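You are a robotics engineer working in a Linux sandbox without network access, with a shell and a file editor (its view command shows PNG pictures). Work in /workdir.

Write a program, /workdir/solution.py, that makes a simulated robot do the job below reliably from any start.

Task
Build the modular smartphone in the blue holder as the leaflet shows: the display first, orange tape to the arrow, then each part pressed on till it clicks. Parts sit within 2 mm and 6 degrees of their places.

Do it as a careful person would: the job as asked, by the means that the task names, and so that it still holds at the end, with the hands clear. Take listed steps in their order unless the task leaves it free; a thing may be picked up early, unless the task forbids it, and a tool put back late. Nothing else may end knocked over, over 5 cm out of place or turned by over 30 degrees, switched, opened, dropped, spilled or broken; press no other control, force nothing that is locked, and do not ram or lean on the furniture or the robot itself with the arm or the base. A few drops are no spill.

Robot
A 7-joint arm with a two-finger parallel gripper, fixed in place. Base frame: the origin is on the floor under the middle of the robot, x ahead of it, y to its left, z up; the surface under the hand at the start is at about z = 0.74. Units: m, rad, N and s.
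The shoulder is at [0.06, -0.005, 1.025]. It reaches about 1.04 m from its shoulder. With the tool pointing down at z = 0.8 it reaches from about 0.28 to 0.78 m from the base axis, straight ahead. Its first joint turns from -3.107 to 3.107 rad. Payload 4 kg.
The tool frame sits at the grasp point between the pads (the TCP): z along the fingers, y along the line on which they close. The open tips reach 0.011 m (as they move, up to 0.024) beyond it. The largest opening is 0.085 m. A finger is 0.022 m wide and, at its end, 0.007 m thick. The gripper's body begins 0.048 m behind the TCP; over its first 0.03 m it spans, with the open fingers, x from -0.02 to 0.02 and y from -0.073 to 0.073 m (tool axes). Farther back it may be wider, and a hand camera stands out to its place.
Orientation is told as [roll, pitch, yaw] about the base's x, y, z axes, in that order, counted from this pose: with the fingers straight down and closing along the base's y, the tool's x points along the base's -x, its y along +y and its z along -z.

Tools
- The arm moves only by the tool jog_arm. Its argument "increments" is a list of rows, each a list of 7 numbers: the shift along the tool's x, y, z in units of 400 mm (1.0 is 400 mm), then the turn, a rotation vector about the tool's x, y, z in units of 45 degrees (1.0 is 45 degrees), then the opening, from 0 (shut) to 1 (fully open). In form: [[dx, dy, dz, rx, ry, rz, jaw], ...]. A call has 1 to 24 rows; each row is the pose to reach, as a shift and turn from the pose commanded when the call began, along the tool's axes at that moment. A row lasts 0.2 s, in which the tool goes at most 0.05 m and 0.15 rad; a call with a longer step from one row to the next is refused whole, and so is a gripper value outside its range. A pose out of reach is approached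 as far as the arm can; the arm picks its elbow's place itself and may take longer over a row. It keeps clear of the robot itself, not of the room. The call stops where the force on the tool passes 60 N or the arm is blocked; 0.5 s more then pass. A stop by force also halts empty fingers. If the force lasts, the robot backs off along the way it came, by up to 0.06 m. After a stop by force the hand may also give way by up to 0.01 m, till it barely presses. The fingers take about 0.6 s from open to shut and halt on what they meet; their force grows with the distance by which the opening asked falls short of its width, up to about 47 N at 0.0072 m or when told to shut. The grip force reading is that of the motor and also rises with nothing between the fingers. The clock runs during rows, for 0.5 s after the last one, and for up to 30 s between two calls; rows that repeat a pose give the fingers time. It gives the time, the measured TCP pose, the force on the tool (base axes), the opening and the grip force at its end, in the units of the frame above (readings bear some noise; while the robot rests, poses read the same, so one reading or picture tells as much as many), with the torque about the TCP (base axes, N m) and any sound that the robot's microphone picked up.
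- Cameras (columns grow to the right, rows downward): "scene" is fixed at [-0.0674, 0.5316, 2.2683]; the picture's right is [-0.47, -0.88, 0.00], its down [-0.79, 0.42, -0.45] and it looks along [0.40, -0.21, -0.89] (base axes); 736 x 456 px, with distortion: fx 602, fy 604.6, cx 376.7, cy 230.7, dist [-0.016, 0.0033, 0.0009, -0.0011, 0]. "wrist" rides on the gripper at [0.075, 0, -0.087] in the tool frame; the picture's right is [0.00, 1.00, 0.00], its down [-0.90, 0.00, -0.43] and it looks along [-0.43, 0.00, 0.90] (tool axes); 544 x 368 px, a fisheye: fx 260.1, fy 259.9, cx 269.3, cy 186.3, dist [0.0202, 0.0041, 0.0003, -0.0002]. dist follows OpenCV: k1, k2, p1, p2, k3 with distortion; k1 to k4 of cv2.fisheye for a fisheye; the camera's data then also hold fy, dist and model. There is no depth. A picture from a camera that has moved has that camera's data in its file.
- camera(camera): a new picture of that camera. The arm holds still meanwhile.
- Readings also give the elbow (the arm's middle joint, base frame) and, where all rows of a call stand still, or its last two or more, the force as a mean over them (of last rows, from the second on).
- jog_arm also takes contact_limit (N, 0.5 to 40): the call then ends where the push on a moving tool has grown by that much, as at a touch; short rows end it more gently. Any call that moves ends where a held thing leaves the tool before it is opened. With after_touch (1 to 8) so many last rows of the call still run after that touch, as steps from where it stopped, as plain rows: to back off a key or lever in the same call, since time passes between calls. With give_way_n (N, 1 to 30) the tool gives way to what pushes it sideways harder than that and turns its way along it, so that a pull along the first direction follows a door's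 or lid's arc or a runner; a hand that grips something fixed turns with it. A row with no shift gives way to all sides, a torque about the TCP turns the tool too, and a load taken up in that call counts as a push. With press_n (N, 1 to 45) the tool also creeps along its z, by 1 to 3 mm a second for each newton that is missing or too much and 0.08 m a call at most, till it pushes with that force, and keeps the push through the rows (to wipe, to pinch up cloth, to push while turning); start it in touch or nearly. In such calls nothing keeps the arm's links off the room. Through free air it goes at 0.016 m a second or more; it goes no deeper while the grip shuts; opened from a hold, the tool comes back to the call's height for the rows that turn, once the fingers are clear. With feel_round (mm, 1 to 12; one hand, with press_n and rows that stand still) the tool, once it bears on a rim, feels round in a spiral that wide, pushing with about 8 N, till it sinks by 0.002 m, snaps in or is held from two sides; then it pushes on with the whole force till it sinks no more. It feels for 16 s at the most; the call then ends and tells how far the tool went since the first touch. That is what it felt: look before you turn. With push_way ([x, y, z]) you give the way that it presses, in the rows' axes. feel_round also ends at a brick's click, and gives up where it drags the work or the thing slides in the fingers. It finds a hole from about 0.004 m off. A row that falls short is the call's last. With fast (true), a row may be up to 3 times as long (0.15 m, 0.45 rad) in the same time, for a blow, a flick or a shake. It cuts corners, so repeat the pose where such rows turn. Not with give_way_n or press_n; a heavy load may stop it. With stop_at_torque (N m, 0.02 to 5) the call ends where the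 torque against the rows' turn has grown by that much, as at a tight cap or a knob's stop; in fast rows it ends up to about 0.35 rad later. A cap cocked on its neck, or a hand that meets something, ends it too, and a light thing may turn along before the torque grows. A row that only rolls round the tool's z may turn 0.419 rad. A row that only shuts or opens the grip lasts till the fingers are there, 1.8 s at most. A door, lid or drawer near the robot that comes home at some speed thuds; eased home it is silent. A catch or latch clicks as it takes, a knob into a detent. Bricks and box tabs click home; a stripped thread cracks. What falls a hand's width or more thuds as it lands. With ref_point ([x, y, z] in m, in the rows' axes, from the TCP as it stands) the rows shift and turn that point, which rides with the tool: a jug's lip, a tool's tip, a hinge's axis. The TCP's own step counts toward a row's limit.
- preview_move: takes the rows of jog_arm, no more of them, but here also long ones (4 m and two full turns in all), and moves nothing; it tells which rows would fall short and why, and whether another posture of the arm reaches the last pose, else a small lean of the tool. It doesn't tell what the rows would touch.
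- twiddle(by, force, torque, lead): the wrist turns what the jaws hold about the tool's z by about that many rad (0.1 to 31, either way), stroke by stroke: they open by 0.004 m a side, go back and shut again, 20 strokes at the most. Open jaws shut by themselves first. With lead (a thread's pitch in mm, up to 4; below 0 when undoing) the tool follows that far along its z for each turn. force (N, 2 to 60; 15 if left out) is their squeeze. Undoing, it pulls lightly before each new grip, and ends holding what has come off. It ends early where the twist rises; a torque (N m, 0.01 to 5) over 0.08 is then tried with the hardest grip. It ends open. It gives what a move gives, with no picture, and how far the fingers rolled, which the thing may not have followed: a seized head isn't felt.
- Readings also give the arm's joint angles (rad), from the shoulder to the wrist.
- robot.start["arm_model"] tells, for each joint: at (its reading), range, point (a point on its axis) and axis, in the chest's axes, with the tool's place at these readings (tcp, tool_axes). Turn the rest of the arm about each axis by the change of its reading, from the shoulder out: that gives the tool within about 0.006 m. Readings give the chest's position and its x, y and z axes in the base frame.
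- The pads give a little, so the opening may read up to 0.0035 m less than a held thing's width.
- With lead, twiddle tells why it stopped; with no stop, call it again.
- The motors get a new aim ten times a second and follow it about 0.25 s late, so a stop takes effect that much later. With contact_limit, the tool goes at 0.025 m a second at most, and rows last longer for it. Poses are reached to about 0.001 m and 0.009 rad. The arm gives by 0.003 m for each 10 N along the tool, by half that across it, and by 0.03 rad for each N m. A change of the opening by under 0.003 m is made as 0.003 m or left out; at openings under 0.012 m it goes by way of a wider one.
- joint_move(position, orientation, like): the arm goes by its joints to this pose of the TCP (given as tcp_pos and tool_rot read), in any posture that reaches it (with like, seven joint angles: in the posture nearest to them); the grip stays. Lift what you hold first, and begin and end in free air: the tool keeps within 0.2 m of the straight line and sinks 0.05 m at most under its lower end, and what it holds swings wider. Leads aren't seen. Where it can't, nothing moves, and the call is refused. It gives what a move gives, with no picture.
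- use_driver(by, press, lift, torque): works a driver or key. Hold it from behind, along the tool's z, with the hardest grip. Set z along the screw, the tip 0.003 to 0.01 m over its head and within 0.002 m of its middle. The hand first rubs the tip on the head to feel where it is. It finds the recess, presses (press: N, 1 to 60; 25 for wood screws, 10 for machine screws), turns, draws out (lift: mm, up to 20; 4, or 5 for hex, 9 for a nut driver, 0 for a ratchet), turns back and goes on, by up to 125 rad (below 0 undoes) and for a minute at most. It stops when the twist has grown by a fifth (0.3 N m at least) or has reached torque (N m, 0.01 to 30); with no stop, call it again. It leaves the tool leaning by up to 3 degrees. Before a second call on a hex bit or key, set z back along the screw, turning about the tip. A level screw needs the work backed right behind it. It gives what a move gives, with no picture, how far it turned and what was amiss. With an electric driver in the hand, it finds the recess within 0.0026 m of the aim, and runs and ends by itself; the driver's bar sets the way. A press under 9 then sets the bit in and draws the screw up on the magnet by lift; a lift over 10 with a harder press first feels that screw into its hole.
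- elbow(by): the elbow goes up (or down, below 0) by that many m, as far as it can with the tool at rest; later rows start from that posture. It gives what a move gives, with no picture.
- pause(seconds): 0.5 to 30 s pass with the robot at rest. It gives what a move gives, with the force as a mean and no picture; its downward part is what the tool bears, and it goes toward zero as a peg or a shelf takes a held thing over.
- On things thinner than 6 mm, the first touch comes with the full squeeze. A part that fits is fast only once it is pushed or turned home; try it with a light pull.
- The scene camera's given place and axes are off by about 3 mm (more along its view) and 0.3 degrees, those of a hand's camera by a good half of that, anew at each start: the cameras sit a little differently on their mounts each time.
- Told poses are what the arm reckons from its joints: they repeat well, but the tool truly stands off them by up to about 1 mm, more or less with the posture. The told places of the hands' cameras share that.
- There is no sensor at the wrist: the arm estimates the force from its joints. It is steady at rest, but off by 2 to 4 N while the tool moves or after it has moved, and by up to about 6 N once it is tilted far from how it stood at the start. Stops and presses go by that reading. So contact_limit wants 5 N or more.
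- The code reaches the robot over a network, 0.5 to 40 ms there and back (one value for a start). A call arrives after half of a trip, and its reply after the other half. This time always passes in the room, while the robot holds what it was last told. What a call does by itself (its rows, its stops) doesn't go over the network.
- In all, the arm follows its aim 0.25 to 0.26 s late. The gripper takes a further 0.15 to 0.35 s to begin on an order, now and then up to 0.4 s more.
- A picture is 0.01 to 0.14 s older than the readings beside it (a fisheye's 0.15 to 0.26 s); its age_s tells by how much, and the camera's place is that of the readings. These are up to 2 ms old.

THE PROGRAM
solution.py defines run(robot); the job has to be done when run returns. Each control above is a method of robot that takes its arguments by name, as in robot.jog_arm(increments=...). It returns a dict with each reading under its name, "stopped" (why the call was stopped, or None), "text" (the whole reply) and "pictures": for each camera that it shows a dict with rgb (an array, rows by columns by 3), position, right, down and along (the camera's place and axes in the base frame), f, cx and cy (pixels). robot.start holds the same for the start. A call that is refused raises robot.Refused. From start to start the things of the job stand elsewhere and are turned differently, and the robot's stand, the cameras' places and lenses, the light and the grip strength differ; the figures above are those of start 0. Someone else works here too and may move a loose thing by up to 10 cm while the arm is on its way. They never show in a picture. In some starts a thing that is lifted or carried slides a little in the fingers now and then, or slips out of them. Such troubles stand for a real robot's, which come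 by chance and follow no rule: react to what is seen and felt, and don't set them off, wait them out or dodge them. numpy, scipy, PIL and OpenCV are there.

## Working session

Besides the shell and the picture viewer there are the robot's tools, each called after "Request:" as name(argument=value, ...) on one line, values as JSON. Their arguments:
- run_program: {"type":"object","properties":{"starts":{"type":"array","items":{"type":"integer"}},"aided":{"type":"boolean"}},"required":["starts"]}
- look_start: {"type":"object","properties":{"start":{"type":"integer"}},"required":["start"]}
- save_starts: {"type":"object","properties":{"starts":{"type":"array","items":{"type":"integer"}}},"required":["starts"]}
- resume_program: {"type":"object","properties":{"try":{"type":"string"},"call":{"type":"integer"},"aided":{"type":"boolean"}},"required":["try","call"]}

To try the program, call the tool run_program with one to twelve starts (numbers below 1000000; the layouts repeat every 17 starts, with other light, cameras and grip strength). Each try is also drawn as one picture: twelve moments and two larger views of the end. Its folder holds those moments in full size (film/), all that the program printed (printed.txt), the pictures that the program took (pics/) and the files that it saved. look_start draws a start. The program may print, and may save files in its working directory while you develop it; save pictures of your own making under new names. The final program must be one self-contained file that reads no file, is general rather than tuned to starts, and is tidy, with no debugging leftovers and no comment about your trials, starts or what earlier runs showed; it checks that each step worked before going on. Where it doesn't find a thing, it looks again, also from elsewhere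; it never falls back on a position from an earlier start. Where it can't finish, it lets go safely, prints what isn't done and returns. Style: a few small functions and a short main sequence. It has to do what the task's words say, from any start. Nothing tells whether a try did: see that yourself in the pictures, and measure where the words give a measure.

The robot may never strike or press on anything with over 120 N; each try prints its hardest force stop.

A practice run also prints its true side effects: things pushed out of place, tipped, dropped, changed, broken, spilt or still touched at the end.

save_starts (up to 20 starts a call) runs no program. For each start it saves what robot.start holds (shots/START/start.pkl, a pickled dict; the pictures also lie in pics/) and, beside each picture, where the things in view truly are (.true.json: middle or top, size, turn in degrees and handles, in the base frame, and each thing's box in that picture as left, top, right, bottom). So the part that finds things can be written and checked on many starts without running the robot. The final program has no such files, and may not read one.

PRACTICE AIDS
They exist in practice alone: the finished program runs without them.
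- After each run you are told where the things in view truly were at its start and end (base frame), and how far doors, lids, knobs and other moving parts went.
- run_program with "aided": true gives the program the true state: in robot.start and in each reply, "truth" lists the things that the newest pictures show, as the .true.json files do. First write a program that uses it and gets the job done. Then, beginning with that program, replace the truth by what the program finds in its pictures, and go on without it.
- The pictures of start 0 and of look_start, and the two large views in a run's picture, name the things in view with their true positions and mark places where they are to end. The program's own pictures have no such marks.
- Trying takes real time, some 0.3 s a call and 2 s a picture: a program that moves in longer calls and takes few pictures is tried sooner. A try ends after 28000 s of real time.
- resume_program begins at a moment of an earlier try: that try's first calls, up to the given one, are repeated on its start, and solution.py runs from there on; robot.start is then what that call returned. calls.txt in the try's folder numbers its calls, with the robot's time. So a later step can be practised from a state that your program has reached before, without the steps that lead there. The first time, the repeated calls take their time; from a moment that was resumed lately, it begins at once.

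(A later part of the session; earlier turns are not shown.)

```bash
cd /workdir && cat src/i_task.py dev/wrap.py dev/P.py dev/mkres.py dev/lg.py
```

```text
# ---------------------------------------------------------------- fitting the parts

ATTEMPTS = 14
ON_RIM = 2.3 * MM


def take(hand, part, pose, way):
    """Grip a part; False if the fingers could not get round it or don't hold it."""
    top = pose.centre[2] + part.shape.half_height(pose.axes)
    depth = top - way.take.place(hand_hull(way.width))[:, 2].min()
    over = way.take.moved(UP * (depth + max(0.76 - top, 0) + 4 * MM))
    hand.opening = way.width + 8 * MM
    hand.go(Pose(at_height(over.centre, max(TRAVEL, over.centre[2])), over.axes))
    hand.go(over.moved(UP * 2 * MM), step=0.012)
    hand.settle(over)
    if hand.go(way.take.moved(UP * MM), step=1.2 * MM, contact_limit=7):
        hand.settle(way.take)
    elif hand.pose.centre[2] - way.take.centre[2] > depth - 1.5 * MM:
        return False
    hand.set_opening(way.width - (8 if part.tips > 0 else 4) * MM)
    return hand.holds(way.width)


def carry(bench, part, held, way):
    """Bring the held part, low over the bench, to just over where it is put; False if it was lost on the way."""
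    hand = bench.hand
    corners = np.vstack([held.place(box(part.shape.size)), hand_hull(way.width)])
    hang = max(-(corners @ tool.axes[2]).min() for tool in (way.take, way.put))
    if abs(way.take.tilt - way.put.tilt) > 0.1 or not way.seats:
        hang = np.linalg.norm(corners[:12], axis=1).max()
    height = bench.pad.centre[2] + max(0.018, part.seat[2] * MM + 0.008) + hang
    now = hand.pose
    stages = [(Pose(at_height(now.centre, max(height, now.centre[2] + 0.008)), now.axes), 0.012),
              (Pose(at_height(way.put.centre, height), way.put.axes), 0.02), (way.put.moved(UP * 0.008), 0.005)]
    for goal, step in stages:
        arrived = hand.go(goal, step) or hand.holds(way.width) and hand.go(goal, step)
        if not arrived or not hand.holds(way.width):
            return False
    hand.settle(way.put.moved(UP * 0.0075))
    return hand.holds(way.width)


def release(hand):
    hand.set_opening(hand.reply['gripper_width'] + 6 * MM)
    hand.rise(TRAVEL)


def press_home(bench, part):
    """Press the part that lies in its seat with the shut fingertips."""
    hand, seat = bench.hand, bench.seat(part)
    top = seat.centre + UP * (part.shape.layers[0].top * MM - part.shape.size[2] / 2)
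    goals = [grip_at(top, seat.yaw + side, pitch, 0, centred(pitch, 0.2 * MM)) for side, pitch in grid([0, np.pi], np.arange(0, 0.5, 0.1))]
    goal = min(goals, key=lambda tool: bench.risk(tool, 0) - tool.tilt + 0.01 * np.linalg.norm(hand.pose.turn_to(tool)))
    hand.opening = 0
    hand.go(Pose(at_height(goal.centre, TRAVEL), goal.axes))
    hand.go(goal.moved(UP * 0.01), step=0.01)
    hand.settle(goal.moved(UP * 0.007))
    if hand.press(goal, 6) < 4 * MM:
        hand.press(goal, 48)
    hand.rise(TRAVEL)


def put_in(bench, part, way):
    """Lower the held part into its seat and press it home."""
    hand, clicks = bench.hand, bench.hand.clicks
    height = hand.press(way.put, 5, deepest=MM)
    if part.tips > 0 and hand.clicks == clicks:
        height = hand.press(way.put, 42 if height < ON_RIM else 12, deepest=MM)
    release(hand)
    if part.clicks and hand.clicks == clicks and height < ON_RIM:
        press_home(bench, part)


def move(bench, part, pose, failed):
    """Take a part and put it in its seat, or aside; gives about where it is afterwards."""
    hand, way = bench.hand, plan(bench, part, pose, failed)
    if not take(hand, part, pose, way):
        failed.append(way.take)
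        release(hand)
        return pose.centre
    bench.emptied.append(pose.centre)
    offset = hand.pose.within(way.take).centre * [1, 0, 1]
    held = pose.within(way.take.carrying(Pose(offset, np.eye(3))))
    way = way._replace(put=way.put.carrying(Pose(offset, np.eye(3))))
    if not carry(bench, part, held, way):
        lost = at_height(hand.pose.place(held.centre), STAND)
        release(hand)
        return lost
    if way.seats:
        put_in(bench, part, way)
    else:
        hand.press(way.put.moved(UP * MM), 4, deepest=0)
        release(hand)
    return way.put.place(held.centre)


def sits(part, pose, seat):
    """Whether a part lies in its seat, though perhaps not yet pressed home."""
    inner = pose.within(seat)
    turn = 0 if part.shape.round else wrap(inner.yaw, np.pi if part.turnable else 2 * np.pi)
    return apart(inner.centre, STILL) < 1.6 * MM and abs(inner.centre[2]) < ON_RIM and abs(turn) < 0.08 and inner.tilt < 0.1


def install(bench, part):
    """Fit a part, from wherever it lies, till it is heard to click or, if it has no catch, seen to sit."""
    clicks, near, failed = bench.hand.clicks, None, []
    for _ in range(ATTEMPTS):
        pose = bench.locate(part, near)
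        if sits(part, pose, bench.seat(part)):
            if not part.clicks:
                return
            press_home(bench, part)
        if bench.hand.clicks == clicks:
            near = move(bench, part, pose, failed)
        if bench.hand.clicks > clicks:
            return
    raise Unfinished(f'the {part.name} could not be fitted')


def run(robot):
    hand, bench = Hand(robot), None
    try:
        bench = Bench(hand)
        for part in PARTS:
            install(bench, part)
            bench.fitted += 1
    except (Unfinished, robot.Refused) as problem:
        print(f'Stopped: {problem}. Not fitted:', ', '.join(part.name for part in PARTS[bench.fitted if bench else 0:]))
    release(hand)
    hand.rise(0.9)


# ================================================================ development tracing
import pickle, time, traceback, functools
np.set_printoptions(suppress=True, precision=1, linewidth=220)
NAMES=['display module','core frame','vibration motor','charging port module','speaker module','module bracket','logic board','sim holder','radio shield','processor shield','earpiece module','zoom camera','wide camera','slim battery','charging coil','teal back shell','camera bezel','lens ring','lens ring']
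LOG=[]; OUT=[]; STACK=[]; ST={'truth':[], 'part':None, 'n':0}
def say(*a): OUT.append(' '.join(str(x) for x in a))
class Proxy:
    def __init__(s, r): s.r=r; s.start=r.start; s.Refused=r.Refused
    def __getattr__(s, name):
        def call(**kw):
            rep=getattr(s.r,name)(**kw); ST['n']+=1
            e={k:v for k,v in rep.items() if k not in('pictures','text')}
            e.update(call=name,kw=kw,stack=tuple(STACK),part=ST['part'],n=ST['n'])
            if name=='camera':
                c=rep['pictures'][kw['camera']]; e['cam']=dict(c,rgb=cv2.imencode('.png',c['rgb'])[1]); ST['truth']=rep.get('truth') or []
                h=ST.get('hand')
                if h: e.update(mount=h.mount.copy(),gains=h.gains,width=h.reply['gripper_width'])
            if rep.get('stopped') or rep.get('heard'): say('     #%d'%ST['n'],'/'.join(STACK[-3:]),'t=%.0f'%rep['time_s'],rep.get('stopped') or '',rep.get('heard') or '',np.array(rep['tcp_pos'])*1e3,rep['wrist_force'])
            LOG.append(e); return rep
        return call
def fp(p): return '%s y%.1f t%.0f'%(p.centre*1e3,np.degrees(p.yaw),np.degrees(p.tilt))
def vs_truth(part,p):
    name=NAMES[[q.name for q in PARTS].index(part.name)]
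    T=[t for t in ST['truth'] if t['name']==name]
    if not T or p is None: return ''
    t=min(T,key=lambda t:apart(np.array(t['centre']),p.centre))
    return 'err %s y%.1f (tilt %s)'%((p.centre-t['centre'])*1e3,np.degrees(wrap(p.yaw-np.radians(t['yaw']),np.pi if part.turnable else 2*np.pi)),t['tilt'])
def trace(owner,name,show=None):
    get=(lambda:owner[name]) if isinstance(owner,dict) else (lambda:getattr(owner,name))
    try: f=get()
    except (KeyError,AttributeError): return
    @functools.wraps(f)
    def g(*a,**k):
        STACK.append(name); n0=ST['n']
        if name=='install': ST['part']=a[1].name; say('==',a[1].name,'#%d'%ST['n'],'t=%.0f'%a[0].hand.reply['time_s'])
        try: r=f(*a,**k)
        finally: STACK.pop()
        if show:
            try: say('  '+' '*len(STACK)+name,show(r,n0,*a,**k))
            except Exception as e: say('trace error',name,repr(e))
        return r
    if isinstance(owner,dict): owner[name]=g
    else: setattr(owner,name,g)
def show_press(r,n0,h,goal,force,**k):
    L=[e for e in LOG if e['n']>n0 and 'tcp_pos' in e]; off=np.mean(h.offsets,0)
    return 'F%s -> %s | '%(force,r if not isinstance(r,float) else round(r*1e3,1))+' '.join('%s%d'%((np.array(e['tcp_pos'])+off-goal.centre)*1e3,e['wrist_force'][2]) for e in L[-6:]).replace('[ ','[').replace('  ',' ')
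G=globals()
def ang(t): return '%s@%s'%((t.centre*1e3).round(0).astype(int).tolist(),np.degrees(tool_angles(t))[1:].round(0).astype(int).tolist())
trace(G,'calibrate',lambda r,n0,h,ho:'%s mount %s %s'%(fp(r),h.mount[:3]*1e3,np.degrees(h.mount[3:]).round(2).tolist()))
trace(Bench,'inspect',lambda r,n0,b,part,p,*a,**k:'#%d at %s -> %.2f '%(n0,(p*1e3).round(0),r[0])+(fp(r[1])+' '+vs_truth(part,r[1]) if r[1] else ''))
trace(Bench,'rival_mark',lambda r,n0,*a:'%.2f'%r)
trace(Bench,'survey',lambda r,n0,b,*a,**k:'')
trace(G,'plan',lambda r,n0,*a:'%s -> %s w%.0f %s'%(ang(r.take),ang(r.put),r.width*1e3,'' if r.seats else 'ASIDE'))
trace(G,'take',lambda r,n0,h,part,pose,way:'%s e %s w %.1f F %.0f'%(r,(h.pose.centre-way.take.centre)*1e3,h.reply['gripper_width']*1e3,h.reply['grasp_force']))
trace(G,'carry',lambda r,n0,b,*a,**k:'%s w %.1f F %.0f'%(r,b.hand.reply['gripper_width']*1e3,b.hand.reply['grasp_force']))
trace(Hand,'press',show_press)
for _n in('install','release','press_home','put_in','find_holder'): trace(G,_n)
_init=Hand.__init__
def _i(s,r): _init(s,r); ST['hand']=s
Hand.__init__=_i
#EXTRA
_run=run
def run(robot):
    t0=time.time(); c0=time.process_time()
    try: _run(Proxy(robot))
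    except Exception: say(traceback.format_exc()); print('EXC',traceback.format_exc()[-300:])
    finally:
        open('trace.txt','w').write('\n'.join(OUT)+'\n'); pickle.dump(LOG,open('log.pkl','wb'))
        print('calls',ST['n'],'clicks',ST['hand'].clicks,'last',ST['part'],'real %.0f cpu %.0f'%(time.time()-t0,time.process_time()-c0))
import glob,pickle,time,sys
sys.path.insert(0,'/workdir/dev')
for f in sorted(glob.glob('/workdir/src/[a-z]_*.py')): exec(compile(open(f).read(),f,'exec'))
np.set_printoptions(suppress=True,precision=2,linewidth=220)
NAMES=['display module','core frame','vibration motor','charging port module','speaker module','module bracket','logic board','sim holder','radio shield','processor shield','earpiece module','zoom camera','wide camera','slim battery','charging coil','teal back shell','camera bezel','lens ring','lens ring']
def save(name, im): cv2.imwrite('/workdir/view/' + name, np.ascontiguousarray(np.clip(im,0,255).astype(np.uint8)[..., ::-1]))
def sheet(ims,n,name='a.png'):
    ims=list(ims)
    while len(ims)%n: ims.append(ims[0]*0)
    save(name,np.vstack([np.hstack(ims[i:i+n]) for i in range(0,len(ims),n)]))
def overlay(pic,shape,pose,size=240,label=''):
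    e=shape.edges[in_view(shape.edges,(pic.eye-pose.centre)@pose.axes)]
    q=pic.project(pose.place(e[:,:3])); c=(q.max(0)+q.min(0))/2; k=size/((q.max(0)-q.min(0)).max()*1.15+10)
    M=np.array([[k,0,size/2-k*c[0]],[0,k,size/2-k*c[1]]])
    im=np.clip(cv2.warpAffine(pic.rgb,M,(size,size),flags=cv2.INTER_CUBIC),0,255).astype(np.uint8)
    for p in q@M[:,:2].T+M[:,2]: cv2.circle(im,tuple(np.int32(p*8)),10,(255,0,255),-1,cv2.LINE_AA,3)
    cv2.putText(im,label,(2,12),0,0.42,(255,255,0),1,cv2.LINE_AA)
    return im
def load(run):
    run=glob.glob('/workdir/runs/'+run+'*')[0] if '/' not in run else run
    L=pickle.load(open(run+'/log.pkl','rb'))
    g=white_balance(cv2.imdecode([e for e in L if 'cam' in e][0]['cam']['rgb'],1)) if 'find_holder' in [e for e in L if 'cam' in e][0]['stack'] else [e['gains'] for e in L if e.get('gains') is not None][-1]
    for e in L:
        if 'cam' in e: e['gains']=g
    return L
def pic(e,mount=None):
    c=dict(e['cam'],rgb=cv2.imdecode(e['cam']['rgb'],1))
    return Picture(c,e['mount'] if mount is None else mount,e['gains'],e['width'])
def cams(L,fn=None,part=None):
    return [e for e in L if 'cam' in e and (fn is None or (e['stack'] and e['stack'][-1]==fn)) and (part is None or e['part']==part)]
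class FakeHand: pass

def ortho(pics,c,xr=(-0.3,0.24),yr=(-0.48,0.48),res=0.001,z=0.748):
    xs=np.arange(xr[1],xr[0],-res); ys=np.arange(yr[1],yr[0],-res)
    X,Y=np.meshgrid(xs,ys,indexing='ij'); P=np.stack([X+c[0],Y+c[1],0*X+z],-1)
    best=np.full(X.shape,9.); out=np.zeros(X.shape+(3,),np.float32)
    for p in pics:
        q=np.float32(p.project(P)); ok=p.clear[p.cells(P)]; d=np.linalg.norm(P-p.eye,axis=-1); d[~ok]=9
        m=d<best; out[m]=cv2.remap(p.rgb,q,None,cv2.INTER_CUBIC)[m]; best[m]=d[m]
    return out
def holder_of(run):
    import re
    l=[l for l in open(glob.glob('/workdir/runs/'+run+'*')[0]+'/trace.txt') if 'fit_mount' in l][-1]
    v=[float(x) for x in re.findall(r'-?[\d.]+',l)[:4]]
    return Pose(np.array(v[:3])*1e-3+UP*0.008,about('z',np.radians(v[3])))
# usage: mkres.py run call body.py  -> dev/_res.py with restored bench
import sys,pickle,glob,re,numpy as np
exec(open('/workdir/dev/P.py').read())
run,call,body=sys.argv[1],int(sys.argv[2]),sys.argv[3]
d=glob.glob('/workdir/runs/'+run+'*')[0]
L=pickle.load(open(d+'/log.pkl','rb'))
C=[e for e in L if 'cam' in e and e['n']<=call]
offs=[]
for e in C:
    prev=[q for q in L if q['n']<e['n'] and 'tcp_pos' in q][-1]
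    if e.get('gains') is not None: offs.append(pic(e).tool.centre-prev['tcp_pos'])
l=[l for l in open(d+'/trace.txt') if l.strip().startswith('calibrate')][-1]
v=[float(x) for x in re.findall(r'-?[\d.]+',l)[:4]]
last=[e for e in L if e['n']<=call and 'increments' in e['kw']][-1]
part=[e for e in L if e['n']>call][0]['part']
src='''
def restore(robot):
    hand=Hand(robot); hand.mount=np.array(%r); hand.gains=np.array(%r); hand.offsets=[np.array(%r)]*30; hand.opening=%r
    b=Bench.__new__(Bench); b.hand=hand; b.close=[]; b.emptied=[]; b.pictures=[]
    b.pad=Pose(np.array(%r)*MM,about('z',np.radians(%r))); b.fitted=[p.name for p in PARTS].index(%r)
    return hand,b
'''%(C[-1]['mount'].tolist(),C[-1]['gains'].tolist(),np.mean(offs,0).tolist(),last['kw']['increments'][-1][6]*0.085,v[:3],v[3],part)
open('/workdir/dev/_res.py','w').write(src+open(body).read())
import sys,pickle,glob,numpy as np
np.set_printoptions(suppress=True,precision=1,linewidth=220)
run=glob.glob('/workdir/runs/'+sys.argv[1]+'*')[0]
L=pickle.load(open(run+'/log.pkl','rb')); a,b=int(sys.argv[2]),int(sys.argv[3])
for e in L:
    if a<=e['n']<=b:
        if 'tcp_pos' not in e: print(e['n'],e['call']); continue
        kw=dict(e['kw']); inc=kw.pop('increments',None)
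        s='' if inc is None else '%dx %s %s o%.1f'%(len(inc),np.array(inc[-1][:3])*400,np.array(inc[-1][3:6])*45,inc[-1][6]*85)
        print(e['n'],'/'.join(e['stack'][-2:]),e['call'] if inc is None else '',s,kw or '','->',np.array(e['tcp_pos'])*1e3,np.degrees(e['tool_rot']),'F',np.array(e['wrist_force']),'w%.1f g%.0f'%(e['gripper_width']*1e3,e['grasp_force']),(e.get('stopped') or '')[:50],e.get('heard') or '')
```

View /workdir/start0/pics/000_scene.png

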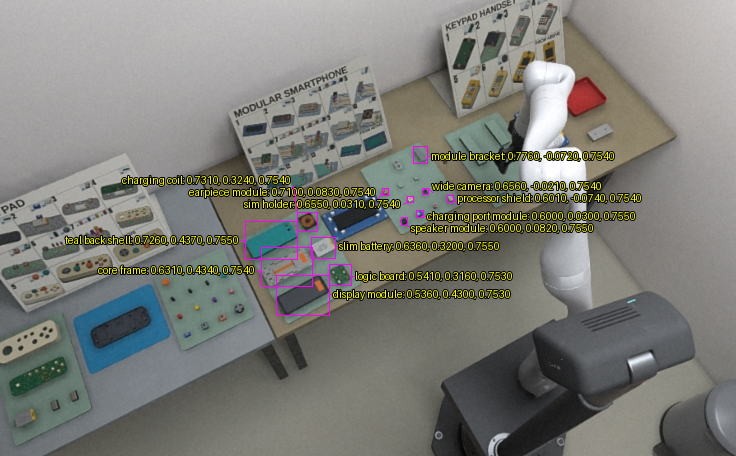

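```bash
cd /workdir && ls runs dev shots view; cat dev/e10.py; cat dev/e9.py | head -60; cat runs/019_start29/trace.txt | cut -c1-230 | head -150
```

```text
dev:
P.py
_res.py
c1.py
c2.py
c3.py
cal2.py
col1.py
col2.py
e1.py
e10.py
e2.py
e3.py
e4.py
e5.py
e6.py
e7.py
e8.py
e9.py
edge.py
exp3.py
exp4.py
exp5.py
exp6.py
exp7.py
exp8.py
exp9.py
explore1.py
explore2.py
fing.py
fit_holder.py
geo.py
hand_old.py
lg.py
lib.py
lib2.py
mk3.py
mk5.py
mkres.py
t1.py
t10.py
t11.py
t12.py
t13.py
t14.py
t2.py
t20.py
t21.py
t22.py
t23.py
t24.py
t25.py
t26.py
t27.py
t28.py
t29.py
t3.py
t30.py
t31.py
t32.py
t33.py
t34.py
t4.py
t5.py
wrap.py
x15.pkl
x15b.pkl

runs:
002_start1
003_start0
004_start15
005_start15
006_start15
007_start15
008_start15
009_start15
010_start15
011_start15
012_start15
013_start15
014_start15
015_start15
016_start17
016_start18
016_start19
016_start20
016_start21
016_start22
016_start23
016_start24
016_start25
017_start18
018_start18
018_start22
018_start23
018_start27
018_start28
018_start29
018_start30
018_start31
019_start18
019_start23
019_start29
019_start31
020_start29
021_start29
022_start29
023_start29
024_start29
025_start29
026_start29
027_start29
028_start29
029_start29
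030_start31

shots:
0
1
10
11
12
13
14
15
16
2
3
4
5
6
7
8
9

view:
a.png
b.png
leaf0.png
leaf1.png
leaf2.png
leaf3.png
scenes0.png
scenes1.png
scenes2.png
def _run(robot):
    hand,b=restore(robot)
    part=PARTS[6]
    b.pictures=[b.look_from(viewpoint(at_height(b.pad.centre+[-0.2,0,0],0.87),np.pi,0.3))]
    t=[t for t in ST['truth'] if t['name']=='logic board'][0]
    pose=b.locate(part,np.array(t['centre']))
    way=plan(b,part,pose,[]); take(hand,part,pose,way)
    place=at_height(b.pad.centre+[-0.12,0,0],TABLE+2.8*MM)
    put=Pose(place,about('z',-np.pi/2)).carrying(way.take.within(pose))
    way=way._replace(put=put); carry(b,part,pose.within(way.take),way); hand.press(put,4,deepest=0); release(hand)
    for pitch,h in [(0,0),(0,-0.8),(15,0),(30,0),(45,0),(30,0.7),(15,0.7),(0,0.4)]:
        pose=b.locate(part,place); place=pose.centre; W=52*MM; pitch=np.radians(pitch)
        yaw=min(grip_yaws(part.shape,pose,1),key=lambda y:abs(wrap(y-1.5*np.pi)))
        g=grip_at(at_height(pose.centre,TABLE),yaw,pitch,W,centred(pitch,0.3*MM))
        hand.opening=W+8*MM
        hand.go(Pose(at_height(g.centre,0.812),g.axes)); hand.go(g.moved(UP*0.009),step=0.012); hand.settle(g.moved(UP*0.006))
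        ext=(tip_reach(W)-tip_reach(W+8*MM))*np.cos(pitch)
        z0=hand.press(g,5,deepest=5*MM)+ext; OUT.pop()
        g=g.moved(UP*(z0+h*MM)); hand.go(g); hand.settle(g); z1=(hand.pose.centre[2]-g.centre[2])*1e3+h; f0=hand.push
        hand.set_opening(W-5*MM)
        s='p%.0f ground %.1f h %.1f -> %.1f push %.0f w %.1f F %.0f'%(np.degrees(pitch),z0*1e3,z1,(hand.pose.centre[2]-g.centre[2])*1e3+h,hand.push-f0,hand.reply['gripper_width']*1e3,hand.reply['grasp_force'])
        hand.go(g.moved(UP*0.012),0.004); hand.go(g.moved(np.array([0,0.05,0.012])),0.02); hand.go(g.moved(UP*0.012),0.02); hand.look()
        say(s,'| w %.1f F %.0f'%(hand.reply['gripper_width']*1e3,hand.reply['grasp_force']),[(t['centre'],t['tilt']) for t in ST['truth'] if t['name']=='logic board'])
        hand.press(g.moved(UP*2*MM),5,deepest=0); OUT.pop(); release(hand)
def _run(robot):
    hand,b=restore(robot)
    c=np.array([.803,.156,.742]); c=np.array([.673,-.045,.747])
    def where():
        hand.look(); T=[t for t in ST['truth'] if t['name']=='lens ring']
        t=min(T,key=lambda t:apart(np.array(t['centre']),c)); return np.array(t['centre']),t['tilt']
    W=13.6*MM
    hand.opening=W+8*MM
    hand.go(Pose(at_height(c,0.812),tool_axes([0,0,np.pi])))
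    for style,h in [(s,h) for h in (1,1.6,2.2,2.8) for s in 'abc']:
        c,tilt=where()
        if tilt>5: say('tilted'); break
        g=grip_at(at_height(c+[1*MM,0.4*MM,0],MAT),np.pi,0,W,0)
        hand.set_opening(W+(8 if style!='c' else 4)*MM)
        hand.go(g.moved(UP*0.008),step=0.012); hand.settle(g.moved(UP*0.006))
        z0=hand.press(g,5,deepest=3*MM); OUT.pop()
        g=g.moved(UP*(z0+h*MM)); hand.go(g); hand.settle(g); z1=(hand.pose.centre[2]-g.centre[2])*1e3+h
        if style=='a': hand.set_opening(W-8*MM)
        else:
            hand.set_opening(W-1*MM); w1=(hand.reply['gripper_width']*1e3,hand.reply['grasp_force'])
            hand.set_opening(W-4.5*MM)
        say(style,'ground %.1f h %.1f -> %.1f'%(z0*1e3,z1,(hand.pose.centre[2]-g.centre[2])*1e3+h),'w %.1f F %.0f'%(hand.reply['gripper_width']*1e3,hand.reply['grasp_force']),'' if style=='a' else w1,c)
        hand.set_opening(W+8*MM); hand.rise(0.80)
   press F7 -> 0.4 | [0.3 -0.3 3.5]2 [0.2 -0.1 1.6]1 [0.2 0.1 0.4]4 [0.1 0.1 0.4]7 [0.1 0.1 0.4]11 [-0.5 -0.1 1. ]3
  calibrate [686.1 195.3 756.2] y-90.0 t0 mount [ 1.4 -0.7 -4.4] [-0.24, -0.17, 0.01]
  survey 
== display #76 t=88
   inspect #76 at [557. 439. 753.] -> 0.75 [557.  438.8 753.5] y-87.3 t0 err [1.  0.8 0.5] y-0.3 (tilt 0)
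   plan [557, 439, 769]@[0, 273] -> [686, 195, 773]@[0, 270] w60 
   take True e [-0.4  0.4  0.3] w 60.0 F 17
   carry True w 60.0 F 17
    press F5 -> -0.5 | [-0.6 0.6 2.7]1 [0.3 -0.2 0.2]1 [0.4 -0.1 -0.4]2 [0.3 -0.1 -0.5]5 [0.3 -0.2 -0.5]8 [-0.5 -0.3 -0.4]2
   inspect #119 at [686. 195. 758.] -> 0.78 [686.1 195.1 757.7] y-90.0 t0 err [1.1 0.1 0.7] y-0.0 (tilt 0)
== core frame #128 t=150
   inspect #128 at [652. 443. 754.] -> 0.76 [652.1 443.1 754.7] y-87.3 t0 err [1.1 0.1 0.7] y-0.3 (tilt 0)
   plan [652, 444, 772]@[15, 273] -> [686, 197, 779]@[15, 270] w60 
   take True e [ 0.5 -0.4 -0.2] w 60.0 F 17
   carry True w 60.0 F 17
    press F5 -> 1.3 | [0.2 -0.1 5.4]1 [0.2 -0.  4.1]1 [0.2 -0.1 1.9]0 [0.3 -0.1 1.5]2 [0.2 -0.  1.3]6 [-0.5 0.2 1.6]1
     press F6 -> 0.8 | [-0.2 -0.2 2.8]3 [0. -0.  1.1]3 [0.2 0.1 1. ]5 [0.7 0.3 0.8]8 [0.6 0.2 0.8]9 [0.1 -0.4 1.2]3
     #190 put_in/press_home/press t=228  snap [685.6 195.1 784.8] [-1.9, -1.3, 30.8]
     press F48 -> -0.5 | [0.4 0.2 0.6]18 [0.3 0.1 0.5]21 [0.5 0.1 0.4]26 [0.3 0.1 0.4]27 [0.3 -0. -0.5]30 [-0.4 0.6 -0.2]4
== vibration motor #192 t=231
   inspect #192 at [533. -23. 755.] -> 0.79 [533.4 -22.9 755.4] y-178.7 t0 err [1.4 0.1 0.4] y-77.7 (tilt 0)
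   plan [533, -23, 780]@[0, 150] -> [668, 249, 789]@[0, 180] w12 
     #215 install/take t=257 stopped in row 3: the held thing left the tool; the commanded pose is now the measured one  [533.5 -23.5 782.7] [-1.0, 0.2, 2.6]
   take False e [ 1.  -0.3  2.8] w 3.3 F 0
   inspect #217 at [533. -23. 755.] -> 0.81 [533.6 -22.7 755.7] y40.0 t0 err [1.6 0.3 0.7] y-39.0 (tilt 0)
   plan [534, -23, 780]@[0, 180] -> [668, 249, 789]@[0, 180] w12 
   take False e [ 0.5 -0.1  2.1] w 3.6 F 0
    rival_mark 0.24
   inspect #242 at [534. -23. 756.] -> 0.69 [534.9 -12.7 750.9] y32.4 t90 err [ 0.9  0.3 -0.1] y43.4 (tilt 90)
   plan [536, -6, 770]@[0, 257] -> [571, 184, 763]@[57, 246] w12 ASIDE
   take True e [ 0.1 -0.1 -0.2] w 12.0 F 42
   carry True w 12.0 F 42
   press F4 -> -0.6 | [0.5 -0.1 5.7]2 [-0.4 0.6 3.2]2 [0.1 -0.2 2.2]2 [0.2 -0.  1. ]2 [0.4 -0.2 -0.6]3 [0.3 -0.3 -0.6]3
   inspect #279 at [576. 195. 746.] -> 0.85 [574.7 191.5 743.9] y-3.4 t0 err [1.7 0.5 0.9] y81.6 (tilt 0)
   plan [575, 192, 768]@[0, 210] -> [668, 249, 789]@[0, 180] w12 
   take True e [ 0.  -0.3  0.6] w 11.7 F 34
   carry True w 11.7 F 34
    press F5 -> 1.9 | [-0.  0.2 3.8]3 [0.3 -0.3 2.1]2 [0.4 -0.2 2. ]4 [-0. -0.1 2. ]6 [-0. -0.1 1.9]8 [-0.3 -0.2 2.4]2
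     #314 install/put_in/press t=368  snap [667.4 248.9 790. ] [-0.8, 0.3, 10.7]
    press F42 -> 0.8 | [0.8 0.1 1.9]5 [1. -0.2 1.7]11 [0.3 -0.2 0.8]10 [0.3 -0.1 0.9]3
== charging port #317 t=372
   inspect #317 at [543.  28. 753.] -> 0.85 [543.1  28.1 755.7] y-101.1 t0 err [1.1 0.1 0.7] y-0.1 (tilt 0)
   plan [543, 28, 780]@[0, 169] -> [684, 249, 789]@[0, 180] w16 
   take True e [-0.1  0.1 -0.2] w 15.9 F 50
   carry True w 15.9 F 50
    press F5 -> 1.8 | [0.3 0.1 3.6]3 [0.5 0.2 2. ]3 [0.2 0.3 1.9]7 [-0.3 0.3 1.9]7 [-0.5 0.1 1.8]8 [-0.4 -0.  2. ]3
     #359 install/put_in/press t=422  snap [683.2 248.8 788.7] [-0.5, -1.0, 18.0]
    press F42 -> 0.3 | [0.1 0.2 1.9]7 [-0.2 0.1 1.8]11 [0.1 -0.3 1.6]9 [-0. -0.2 1.5]11 [0.1 -0.3 0.3]18 [-0.1 -0.2 0.3]2
== speaker #362 t=425
   inspect #362 at [553.  82. 753.] -> 0.87 [553.   79.3 755.5] y-101.2 t0 err [1.  0.3 0.5] y-0.2 (tilt 0)
   plan [553, 79, 780]@[0, 169] -> [702, 249, 789]@[0, 180] w16 
   take True e [ 0.1 -0.3  0.1] w 15.9 F 50
   carry True w 15.9 F 50
    press F5 -> 1.8 | [0.9 -0.6 4.7]1 [0.2 0.4 2.7]1 [-0.1 -0.2 1.9]3 [0.2 -0.1 1.8]6 [0.3 -0.2 1.8]7 [-0.3 -0.2 2.5]1
     #397 install/put_in/press t=466  snap [701.6 248.9 789.3] [-0.2, -1.3, 26.0]
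    press F42 -> 0.6 | [0.3 0.1 1.8]14 [0.4 0.1 1.7]17 [0.2 0.1 1.7]20 [0.3 0.2 1.7]23 [0.2 -0.2 0.6]26 [0.2 -0.2 0.7]2
== module bracket #400 t=470
   inspect #400 at [ 695. -107.  754.] -> 0.72 [ 695.  -107.2  754.5] y79.3 t0 err [1.  0.8 0.5] y0.3 (tilt 0)
   plan [695, -107, 777]@[0, 169] -> [686, 249, 789]@[0, 180] w18 
   take True e [ 0.1  0.3 -0. ] w 18.0 F 40
   carry True w 18.0 F 40
    press F5 -> 1.0 | [0.1 0.4 3.7]0 [0.6 -0.6 2.6]0 [0.2 0.3 1.1]1 [0.6 0.4 1. ]4 [0. 0.3 1. ]6 [-0.2 0.1 1.1]2
     #443 install/put_in/press t=528  snap [685.5 249.1 788.8] [-0.6, -0.3, 14.1]
    press F42 -> -0.2 | [0.5 0.2 1. ]5 [0.4 0.1 0.9]7 [0.7 -0.1 0.8]13 [0.2 -0. -0.2]14 [0. -0.1 -0.1]2
== logic board #446 t=532
   inspect #446 at [563. 325. 754.] -> 0.73 [562.6 324.5 754.1] y-87.3 t0 err [1.6 0.5 1.1] y-0.3 (tilt 0)
   plan [563, 325, 772]@[0, 273] -> [686, 153, 781]@[0, 270] w52 
   take True e [0.7 0.6 0.4] w 51.3 F 16
   carry True w 51.3 F 17
    press F5 -> 1.8 | [0.2 0. 4.1]1 [0.2 0.2 2.1]1 [0.4 0.2 1.9]3 [0.4 0.2 1.8]6 [0.1 0.1 1.8]7 [0.1 0.1 1.8]4
     press F6 -> 2.3 | [-0.9 0.4 5. ]2 [-0.2 -0.6 3.1]2 [0.2 0.3 2.4]4 [0.3 0.3 2.3]6 [0.1 0.2 2.3]8 [0.1 0.2 2.5]2
     #509 put_in/press_home/press t=598  snap [685.8 152.3 787.8] [-1.0, -2.3, 36.2]
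     press F48 -> 0.9 | [0.3 0.2 1.9]24 [0.4 0.2 1.9]27 [0.4 0.2 1.8]31 [0.5 0.1 1.6]34 [0.5 -0.1 0.9]36 [0.4 -0.1 1.4]3
== SIM holder #511 t=600
   inspect #511 at [596.  19. 760.] -> 0.76 [597.1  17.8 754.5] y-101.3 t0 err [1.1 0.8 0.5] y-0.3 (tilt 0)
   plan [597, 18, 778]@[0, 169] -> [669, 165, 790]@[0, 180] w12 
   take True e [ 0.4 -0.1 -0. ] w 12.0 F 50
   carry True w 12.0 F 50
    press F5 -> 1.1 | [-0.1 -0.  4.2]2 [-0.2 0.1 1.9]2 [0. -0.  1.3]4 [0.2 -0.  1.2]5 [0.2 -0.2 1.1]7 [0.3 -0.1 1.3]4
     #545 install/put_in/press t=646  snap [668.7 165.  789.6] [-4.4, -1.4, 10.5]
    press F42 -> 0.0 | [0.4 -0.1 1.2]7 [0. -0.2 0. ]10 [0.1 -0.2 0.1]4
== radio shield #548 t=650
   inspect #548 at [607.  69. 754.] -> 0.83 [607.   68.7 754.9] y79.2 t0 err [1.  0.7 0.9] y0.2 (tilt 0)
   plan [607, 69, 779]@[0, 169] -> [684, 165, 790]@[0, 180] w12 
   take True e [ 0.1  0.4 -0. ] w 12.0 F 41
   carry True w 12.0 F 40
    press F5 -> 2.0 | [0.4 0.2 4.5]2 [0.5 -0.  2.3]2 [0.5 -0.1 2.1]4 [0.2 -0.1 1.9]6 [0.4 0.1 2. ]7 [-0.1 -0.  2.4]3
     #589 install/put_in/press t=691  snap [683.4 164.9 790. ] [-0.7, -0.4, 16.9]
    press F42 -> 0.4 | [-0. -0. 2.]6 [-0.1 -0.  1.6]8 [-0.2 -0.1 1.4]10 [-0.1 -0.1 1.3]15 [0.1 -0.3 0.4]16 [-0. -0.4 0.6]3
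== processor shield #592 t=694
   inspect #592 at [523. -73. 750.] -> 0.84 [523.9 -73.7 754.8] y78.9 t0 err [0.9 0.3 0.8] y-0.1 (tilt 0)
   plan [524, -74, 779]@[0, 169] -> [701, 165, 790]@[0, 180] w12 
   take False e [0.5 1.2 1.9] w 4.8 F 0
    rival_mark 0.21
   inspect #612 at [524. -74. 755.] -> 0.50 [524.2 -71.3 744.3] y169.0 t90 err [ 0.2 -3.3 -6.7] y90.0 (tilt 50)
   plan [523, -79, 760]@[0, 79] -> [572, 187, 763]@[57, 246] w12 ASIDE
     #626 install/take t=748 stopped in row 21: the force on the tool changed by as much as was asked; the commanded pose now lies on the row's line, as far along as the tool got  [522.7 -78.7 768.9] [-2.3, -0.8, 5.1]
   take False e [-0.1 -0.7  9. ] w 18.0 F 56
    rival_mark 0.24
   inspect #629 at [524. -71. 744.] -> 0.55 [523.5 -66.8 748.2] y-101.4 t63 err [ 0.5  0.2 -2.8] y-0.4 (tilt 47)
   plan [524, -62, 767]@[0, 259] -> [571, 184, 763]@[57, 246] w18 ASIDE
   take True e [-0.3  0.8  2.4] w 18.0 F 40
   carry True w 18.0 F 40
   press F4 -> -1.1 | [-0.1 -0.1 5.3]1 [0.1 -0.3 3.2]2 [-0.3 -0.2 2. ]1 [-0.1 -0.1 0.1]1 [-0.2 0. -1.1]1 [-0.2 0. -1. ]1
   inspect #664 at [576. 195. 748.] -> 0.84 [575.8 194.1 742.9] y66.8 t0 err [0.8 0.1 0.9] y-0.2 (tilt 0)
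   plan [576, 194, 767]@[0, 157] -> [701, 165, 790]@[0, 180] w12 
   take False e [ 0.4 -0.3  2.1] w 0.0 F 46
   inspect #686 at [576. 194. 743.] -> 0.83 [575.7 194.8 742.4] y-112.7 t0 err [0.7 0.8 0.4] y0.3 (tilt 0)
   plan [576, 195, 766]@[0, 157] -> [701, 165, 790]@[0, 180] w12 
   take True e [0.3 0.5 0.2] w 12.0 F 51
   carry True w 12.0 F 50
    press F5 -> 0.9 | [0. -0.2 4. ]2 [-0.2 0.5 2.2]2 [0. -0.1 1. ]4 [0. -0. 1.]6 [-0.2 -0.  0.9]8 [-0.3 0.1 1.1]3
     #728 install/put_in/press t=870  snap [700.3 165.1 789.6] [-2.7, -1.4, 15.3]
    press F42 -> -0.2 | [-0.1 0.1 1. ]5 [0.2 0.1 0.8]10 [0.2 0.1 0.8]12 [-0.1 -0.1 -0.2]15 [-0.2 -0.1 -0.1]2
== earpiece #731 t=874
   inspect #731 at [661.  57. 753.] -> 0.89 [659.   57.2 754.8] y-101.8 t0 err [1.  0.2 0.8] y-0.8 (tilt 0)
   plan [659, 57, 779]@[0, 168] -> [670, 140, 790]@[0, 180] w12 
   take True e [ 0.3  0.  -0.2] w 12.0 F 40
   carry True w 12.0 F 40
    press F5 -> 0.9 | [0. -0.  4.2]1 [-0.1 -0.1 2.4]1 [0.1 -0.1 1.1]3 [0.3 -0.1 1. ]5 [0.2 0.1 0.9]8 [0.2 -0.  1.2]2
     #771 install/put_in/press t=923  snap [669.7 139.2 789.4] [-1.2, -0.2, 16.4]
    press F42 -> -0.0 | [0.6 -0.  1. ]6 [0.6 -0.  0.9]8 [0.3 -0.  0.8]13 [0.1 -0.4 -0. ]16 [-0.1 -0.3 0.1]4
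== zoom camera #774 t=926
    rival_mark 0.38
   inspect #774 at [579. -83. 747.] -> 0.56 [579.6 -84.7 749.7] y80.8 t90 err [ 5.6  0.3 -4.3] y1.8 (tilt 0)
   plan [572, -84, 769]@[0, 171] -> [568, 199, 765]@[-47, 336] w12 ASIDE
   take True e [0.2 0.1 0.1] w 12.0 F 43
   carry True w 12.0 F 42
   press F4 -> -0.2 | [0.5 0.1 4.7]5 [0.5 0.1 3.8]6 [-0.4 0.8 2.6]5 [-0.4 -0.6 1.4]5 [0.2 0.3 -0.2]3 [0.2 0.2 -0.3]4
   inspect #808 at [576. 195. 746.] -> 0.78 [582.7 192.9 742.7] y63.3 t0 err [0.7 0.9 0.7] y0.3 (tilt 0)
   plan [583, 193, 767]@[0, 153] -> [687, 140, 790]@[0, 180] w12 
   take True e [-0.3 -0.7 -0.4] w 12.0 F 51
   carry True w 12.0 F 50
    press F5 -> 1.9 | [0.1 -0.1 4.3]1 [0. -0.  2.7]2 [0.2 -0.1 2.6]3 [0.3 -0.1 2.2]6 [0.1 -0.1 1.9]7 [0.1 -0.  2.2]3
     #857 install/put_in/press t=1023  snap [686.7 139.9 790.2] [-0.3, 0.7, 28.3]
    press F42 -> 1.0 | [0.4 -0.  1.4]15 [0.3 -0.  1.4]17 [0.4 0.1 1.1]22 [0.4 0.1 1.1]24 [0.3 0.3 1. ]28 [0. 0.4 0.6]4
== wide camera #860 t=1026
   inspect #860 at [588. -32. 753.] -> 0.86 [585.6 -33.5 754.9] y-101.8 t0 err [1.6 0.5 0.9] y-0.8 (tilt 0)
   plan [586, -33, 779]@[0, 168] -> [703, 140, 790]@[0, 180] w12 
   take True e [ 0.4 -0.2 -0.1] w 12.0 F 50
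   carry True w 12.0 F 50
    press F5 -> 1.1 | [0.2 -0.2 2. ]2 [0.1 0.2 1.3]3 [0.1 0.1 1.2]6 [-0.1 0.1 1.2]7 [-0.1 -0.  1.1]10 [-0. -0.  1.4]3
     #898 install/put_in/press t=1065  snap [702.9 139.5 789.6] [-0.2, -2.0, 15.5]
    press F42 -> 0.1 | [0.3 0.1 1.2]7 [-0.  0.1 1.1]10 [0.1 0.2 1. ]12 [0.2 -0.1 0.1]15 [0.2 -0.  0.1]5
== battery #901 t=1069
   inspect #901 at [658. 330. 755.] -> 0.77 [657.5 329.3 755.6] y-87.3 t0 err [1.5 0.3 0.6] y-0.3 (tilt 0)
   plan [658, 329, 778]@[0, 273] -> [686, 205, 787]@[0, 270] w42 
   take False e [0.4 0.8 3.2] w 34.5 F 0
   inspect #925 at [658. 329. 756.] -> 0.76 [656.2 329.2 755.5] y-86.7 t0 err [1.2 0.2 0.5] y0.3 (tilt 0)
   plan [656, 329, 778]@[0, 273] -> [686, 205, 787]@[0, 270] w42 
```

```bash
cd /workdir && cat runs/019_start29/trace.txt | cut -c1-200 | sed -n 150,230p; ls shots/0 shots/0/pics; cat dev/e8.py; cat dev/e7.py
```

```text
   plan [656, 329, 778]@[0, 273] -> [686, 205, 787]@[0, 270] w42 
   take True e [-0.  -0.4  0.6] w 42.0 F 45
   carry True w 42.0 F 45
    press F5 -> 0.4 | [-0.5 0.2 3.8]2 [-0.5 -0.1 1.6]1 [-0.1 -0.  1.1]2 [0.2 -0.  0.6]5 [0.3 -0.2 0.4]7 [0.3 -0.1 0.6]4
     #963 install/put_in/press t=1141  snap [685.5 204.5 786.4] [-1.4, -1.1, 16.5]
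    press F42 -> -0.7 | [0.4 -0.1 0.4]6 [0.5 -0.  0.3]10 [0.4 -0.  0.1]15 [0.2 -0.2 -0.7]16 [0.1 -0.2 -0.8]5
== charging coil #966 t=1145
   inspect #966 at [752. 334. 755.] -> 0.72 [752.5 333.6 754.5] y-87.2 t0 err [1.5 0.6 0.5] y-0.2 (tilt 0)
   plan [753, 327, 777]@[40, 273] -> [686, 200, 789]@[40, 270] w46 
   take True e [-0.  -0.6  0.8] w 45.6 F 45
   carry True w 45.6 F 45
    press F5 -> 1.1 | [0. -0.1 5. ]0 [0.2 -0.  3.8]0 [0. 0.2 1.7]0 [0.4 0.1 1.2]3 [0.3 0.1 1.1]5 [0.2 0.1 1.2]1
     #1009 install/put_in/press t=1194  snap [685.4 200.1 789.8] [-1.0, 1.0, 23.3]
    press F42 -> -0.4 | [0.1 -0.  1. ]11 [0.2 0.1 0.9]14 [0.2 0.1 0.8]17 [0. 0.3 0.4]20 [0.1 0.6 -0.4]23 [0.1 0.6 -0.4]0
== back shell #1012 t=1198
   inspect #1012 at [747. 448. 755.] -> 0.74 [747.  447.8 754.4] y-87.3 t0 err [ 1.   0.8 -0.6] y-0.3 (tilt 0)
   plan [748, 418, 772]@[55, 273] -> [686, 165, 784]@[55, 270] w60 
   take True e [0.3 0.1 0.2] w 60.0 F 45
   carry True w 60.0 F 45
    press F5 -> 0.6 | [-0.4 0.4 4. ]1 [0.2 -0.1 1.5]0 [0. -0.  0.7]2 [0.1 -0.1 0.6]5 [0.1 -0.2 0.6]8 [0. -0.4 0.7]1
     #1044 install/put_in/press t=1240  snap [685.3 164.7 782.9] [-2.4, 1.3, 28.4]
    press F42 -> -1.4 | [0. -0.3 0.5]13 [-0.1 -0.5 0.3]17 [0.1 -0.7 0.4]21 [0.1 -0.7 -0.7]24 [0. -0.3 -1.4]28 [0.1 -0.2 -1.5]3
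== camera bezel #1047 t=1244
   inspect #1047 at [710. -30. 755.] -> 0.77 [707.7 -31.  754.5] y-101.3 t0 err [0.7 0.  0.5] y-0.3 (tilt 0)
   plan [708, -31, 776]@[0, 169] -> [695, 140, 795]@[0, 180] w17 
   take True e [-0.3  0.4  0.1] w 16.8 F 22
   carry True w 16.8 F 22
    press F5 -> 0.9 | [-0.5 0.5 3.9]3 [-0.1 -0.1 2.7]3 [0.2 -0.2 1. ]4 [0.3 -0.2 0.9]6 [0.2 -0.2 0.9]8 [-0.1 -0.1 1. ]3
     press F6 -> 1.7 | [0.3 -0.6 4.5]1 [-0.2 0.3 2.5]1 [0.2 0.2 1.9]3 [0.3 0.1 1.8]6 [0.3 0.2 1.7]8 [0.2 0.3 2. ]1
     #1102 put_in/press_home/press t=1314  snap [694.8 139.8 798.5] [-1.1, -0.2, 30.6]
     press F48 -> 0.1 | [0.7 0.4 1.1]17 [0.7 0.4 1.1]21 [0.6 0.5 1.1]25 [0.6 0.6 1. ]27 [0.5 0.2 0.1]30 [0.6 0.4 0.6]3
== first lens ring #1104 t=1316
    rival_mark 0.00
   inspect #1104 at [676. -44. 749.] -> 0.65 [674.  -44.6 748. ] y115.5 t0 err [1.  0.4 1. ] y72.5 (tilt 0)
   plan [674, -45, 772]@[0, 210] -> [703, 140, 800]@[0, 180] w14 
   take True e [0.4 0.1 0. ] w 13.5 F 44
   carry True w 13.5 F 45
     #1141 install/put_in/press t=1356 stopped in row 2: the held thing left the tool; the commanded pose is now the measured one  [702.3 140.2 803.9] [-1.0, -0.2, 3.5]
    press F5 -> 4.1 | [-0.1 0.1 5.5]1 [-0.3 0.6 4.1]3
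    press F12 -> 2.7 | [-0.  1.  3.6]6 [-0.  0.6 3.6]9 [0.1 0.3 3.4]12 [-0.  0.2 3.3]14 [0.1 -1.3 2.7]18 [0.2 0.2 3.7]4
    rival_mark 0.00
   inspect #1149 at [703. 140. 776.] -> 0.53 [705.6 138.8 773.2] y147.4 t90 err [ 1.6  7.8 -2.8] y-50.6 (tilt 16)
   plan [701, 132, 791]@[0, 57] -> [572, 185, 763]@[57, 246] w14 ASIDE
     #1165 install/take t=1384 stopped in row 14: the force on the tool changed by as much as was asked; the commanded pose now lies on the row's line, as far along as the tool got  [700.3 131.3 799. 
   take True e [-0.2 -0.5  7.7] w 13.5 F 42
   carry True w 13.5 F 42
   press F4 -> -0.0 | [0.5 -0.3 4.7]1 [-0.2 0.7 3.4]1 [-0.2 -0.8 2.1]0 [-0.2 0.5 1.2]0 [-0.3 0.6 -0. ]1 [-0.3 0.6 0.1]1
    rival_mark 0.00
   inspect #1182 at [576. 195. 746.] -> 0.56 [576.6 207.1 742.8] y103.0 t0 err [1.6 0.1 0.8] y74.0 (tilt 0)
   plan [577, 207, 766]@[0, 240] -> [703, 140, 800]@[0, 180] w14 
   take True e [0.9 0.3 0.3] w 13.5 F 45
   carry True w 13.2 F 35
    press F5 -> 1.5 | [0. -0.2 6.1]1 [0. -0.1 3.5]1 [-0.1 -0.1 2.7]1 [0.2 -0.  1.5]3 [0.3 -0.  1.5]6 [0.1 -0.  1.6]2
    press F42 -> 1.1 | [-0.1 -0.  1.2]32 [-0.1 -0.  1.2]35 [-0.1 -0.  1.1]39 [-0.2 -0.  1.1]42 [-0.1 -0.  1.1]45 [0.4 0.5 1.5]3
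     press F6 -> 0.9 | [0.3 -0.1 2.7]1 [0.1 -0.  1.3]2 [0.3 -0.  1. ]4 [0.4 -0.  0.9]7 [0.2 -0.  0.9]9 [-0.1 0.4 1.2]2
     #1254 put_in/press_home/press t=1488 stopped in row 2: the arm was blocked; the commanded pose is now the measured one  [702.2 140.1 803.2] [-2.2, -1.2, 4.0]
     press F48 -> 0.9 | [-0.1 0.2 0.3]34 [-0.1 0.3 0.2]38 [-0.1 0.3 0.2]42 [0. 0.2 0.1]44 [-0.1 0.2 0.1]47 [-0.1 0.5 0.9]4
    rival_mark 0.00
   inspect #1255 at [703. 140. 776.] -> 0.60 [702.9 140.4 777.8] y-177.1 t0 err [0.9 0.4 0.8] y32.9 (tilt 0)
    press F6 -> 0.7 | [-0.7 -0.2 5.1]2 [-0.4 -0.3 2.7]2 [0.3 0.2 1. ]2 [0.2 -0.2 0.7]5 [0.1 -0.3 0.7]8 [-0.1 -0.3 1.6]3
    press F48 -> 0.2 | [-0.1 -0.2 0.3]38 [0.1 -0.2 0.3]42 [0. -0.2 0.2]46 [-0.1 -0.2 0.2]48 [-0.1 -0.2 0.2]53 [1.5 0. 0.9]3
   plan [703, 140, 802]@[0, 180] -> [703, 140, 800]@[0, 180] w14 
   take True e [-0.2  0.3  0.4] w 13.2 F 35
   carry True w 13.2 F 36
    press F5 -> 1.5 | [-0.  0.1 5.6]2 [-0.3 0.1 4.6]2 [-0.1 0.  2.2]2 [0.3 -0.1 1.6]4 [0.3 -0.1 1.5]7 [0.2 0. 1.6]3
    press F42 -> 0.7 | [0.1 -0.2 1.1]35 [-0. -0.2 1.1]37 [-0.2 -0.3 0.9]41 [-0.2 -0.2 0.8]44 [-0.1 -0.3 0.7]47 [0.3 -0.4 1.1]2
shots/0:
pics
start.pkl

shots/0/pics:
000_scene.json
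000_scene.png
000_scene.true.json
000_wrist.json
000_wrist.png
000_wrist.true.json
def _run(robot):
    hand,b=restore(robot)
    b.pictures=[b.look_from(viewpoint(at_height(b.pad.centre+[-0.2,0,0],0.87),np.pi,0.3))]
    part=PARTS[17]._replace(tips=0.5)
    pose=b.locate(part,np.array([.674,-.0446,.748]))
    way=plan(b,part,pose,[]); take(hand,part,pose,way); carry(b,part,pose.within(way.take),way)
    for k in range(3,22,2):
        put=way.put.moved(np.array([-0.5,0.2,0])*MM,-UP*np.radians(k))
        hand.go(put.moved(UP*0.005)); hand.settle(put.moved(UP*0.004))
        hand.press(put,40,deepest=MM); OUT.pop()
        e=[e for e in LOG if 'tcp_pos' in e][-3]
        hand.look()
        say(k,'to',(np.array(e['tcp_pos'])+np.mean(hand.offsets,0)-way.put.centre)*1e3,e['wrist_force'],hand.clicks,[(t['centre'],t['yaw']) for t in ST['truth'] if t['name']=='lens ring'][0])
        if hand.clicks: break
        hand.rise(put.centre[2]+0.006)
    release(hand)
def _run(robot):
    hand,b=restore(robot)
    b.pictures=[b.look_from(viewpoint(at_height(b.pad.centre+[-0.2,0,0],0.87),np.pi,0.3))]
    part=PARTS[17]._replace(tips=0.5)
    pose=b.locate(part,np.array([.674,-.0446,.748]))
    way=plan(b,part,pose,[]); take(hand,part,pose,way); carry(b,part,pose.within(way.take),way)
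    for d in grid([-0.2,-0.7,0.3,-1.2],[0.3,-0.2,0.8],[0])*MM:
        put=way.put.moved(d)
        hand.go(put.moved(UP*0.005)); hand.settle(put.moved(UP*0.004))
        hand.press(put,40,deepest=MM); OUT.pop()
        e=[e for e in LOG if 'tcp_pos' in e][-3]
        say(d*1e3,'to',(np.array(e['tcp_pos'])+np.mean(hand.offsets,0)-way.put.centre)*1e3,e['wrist_force'],hand.clicks)
        if hand.clicks: break
        hand.rise(put.centre[2]+0.006)
    release(hand)
```

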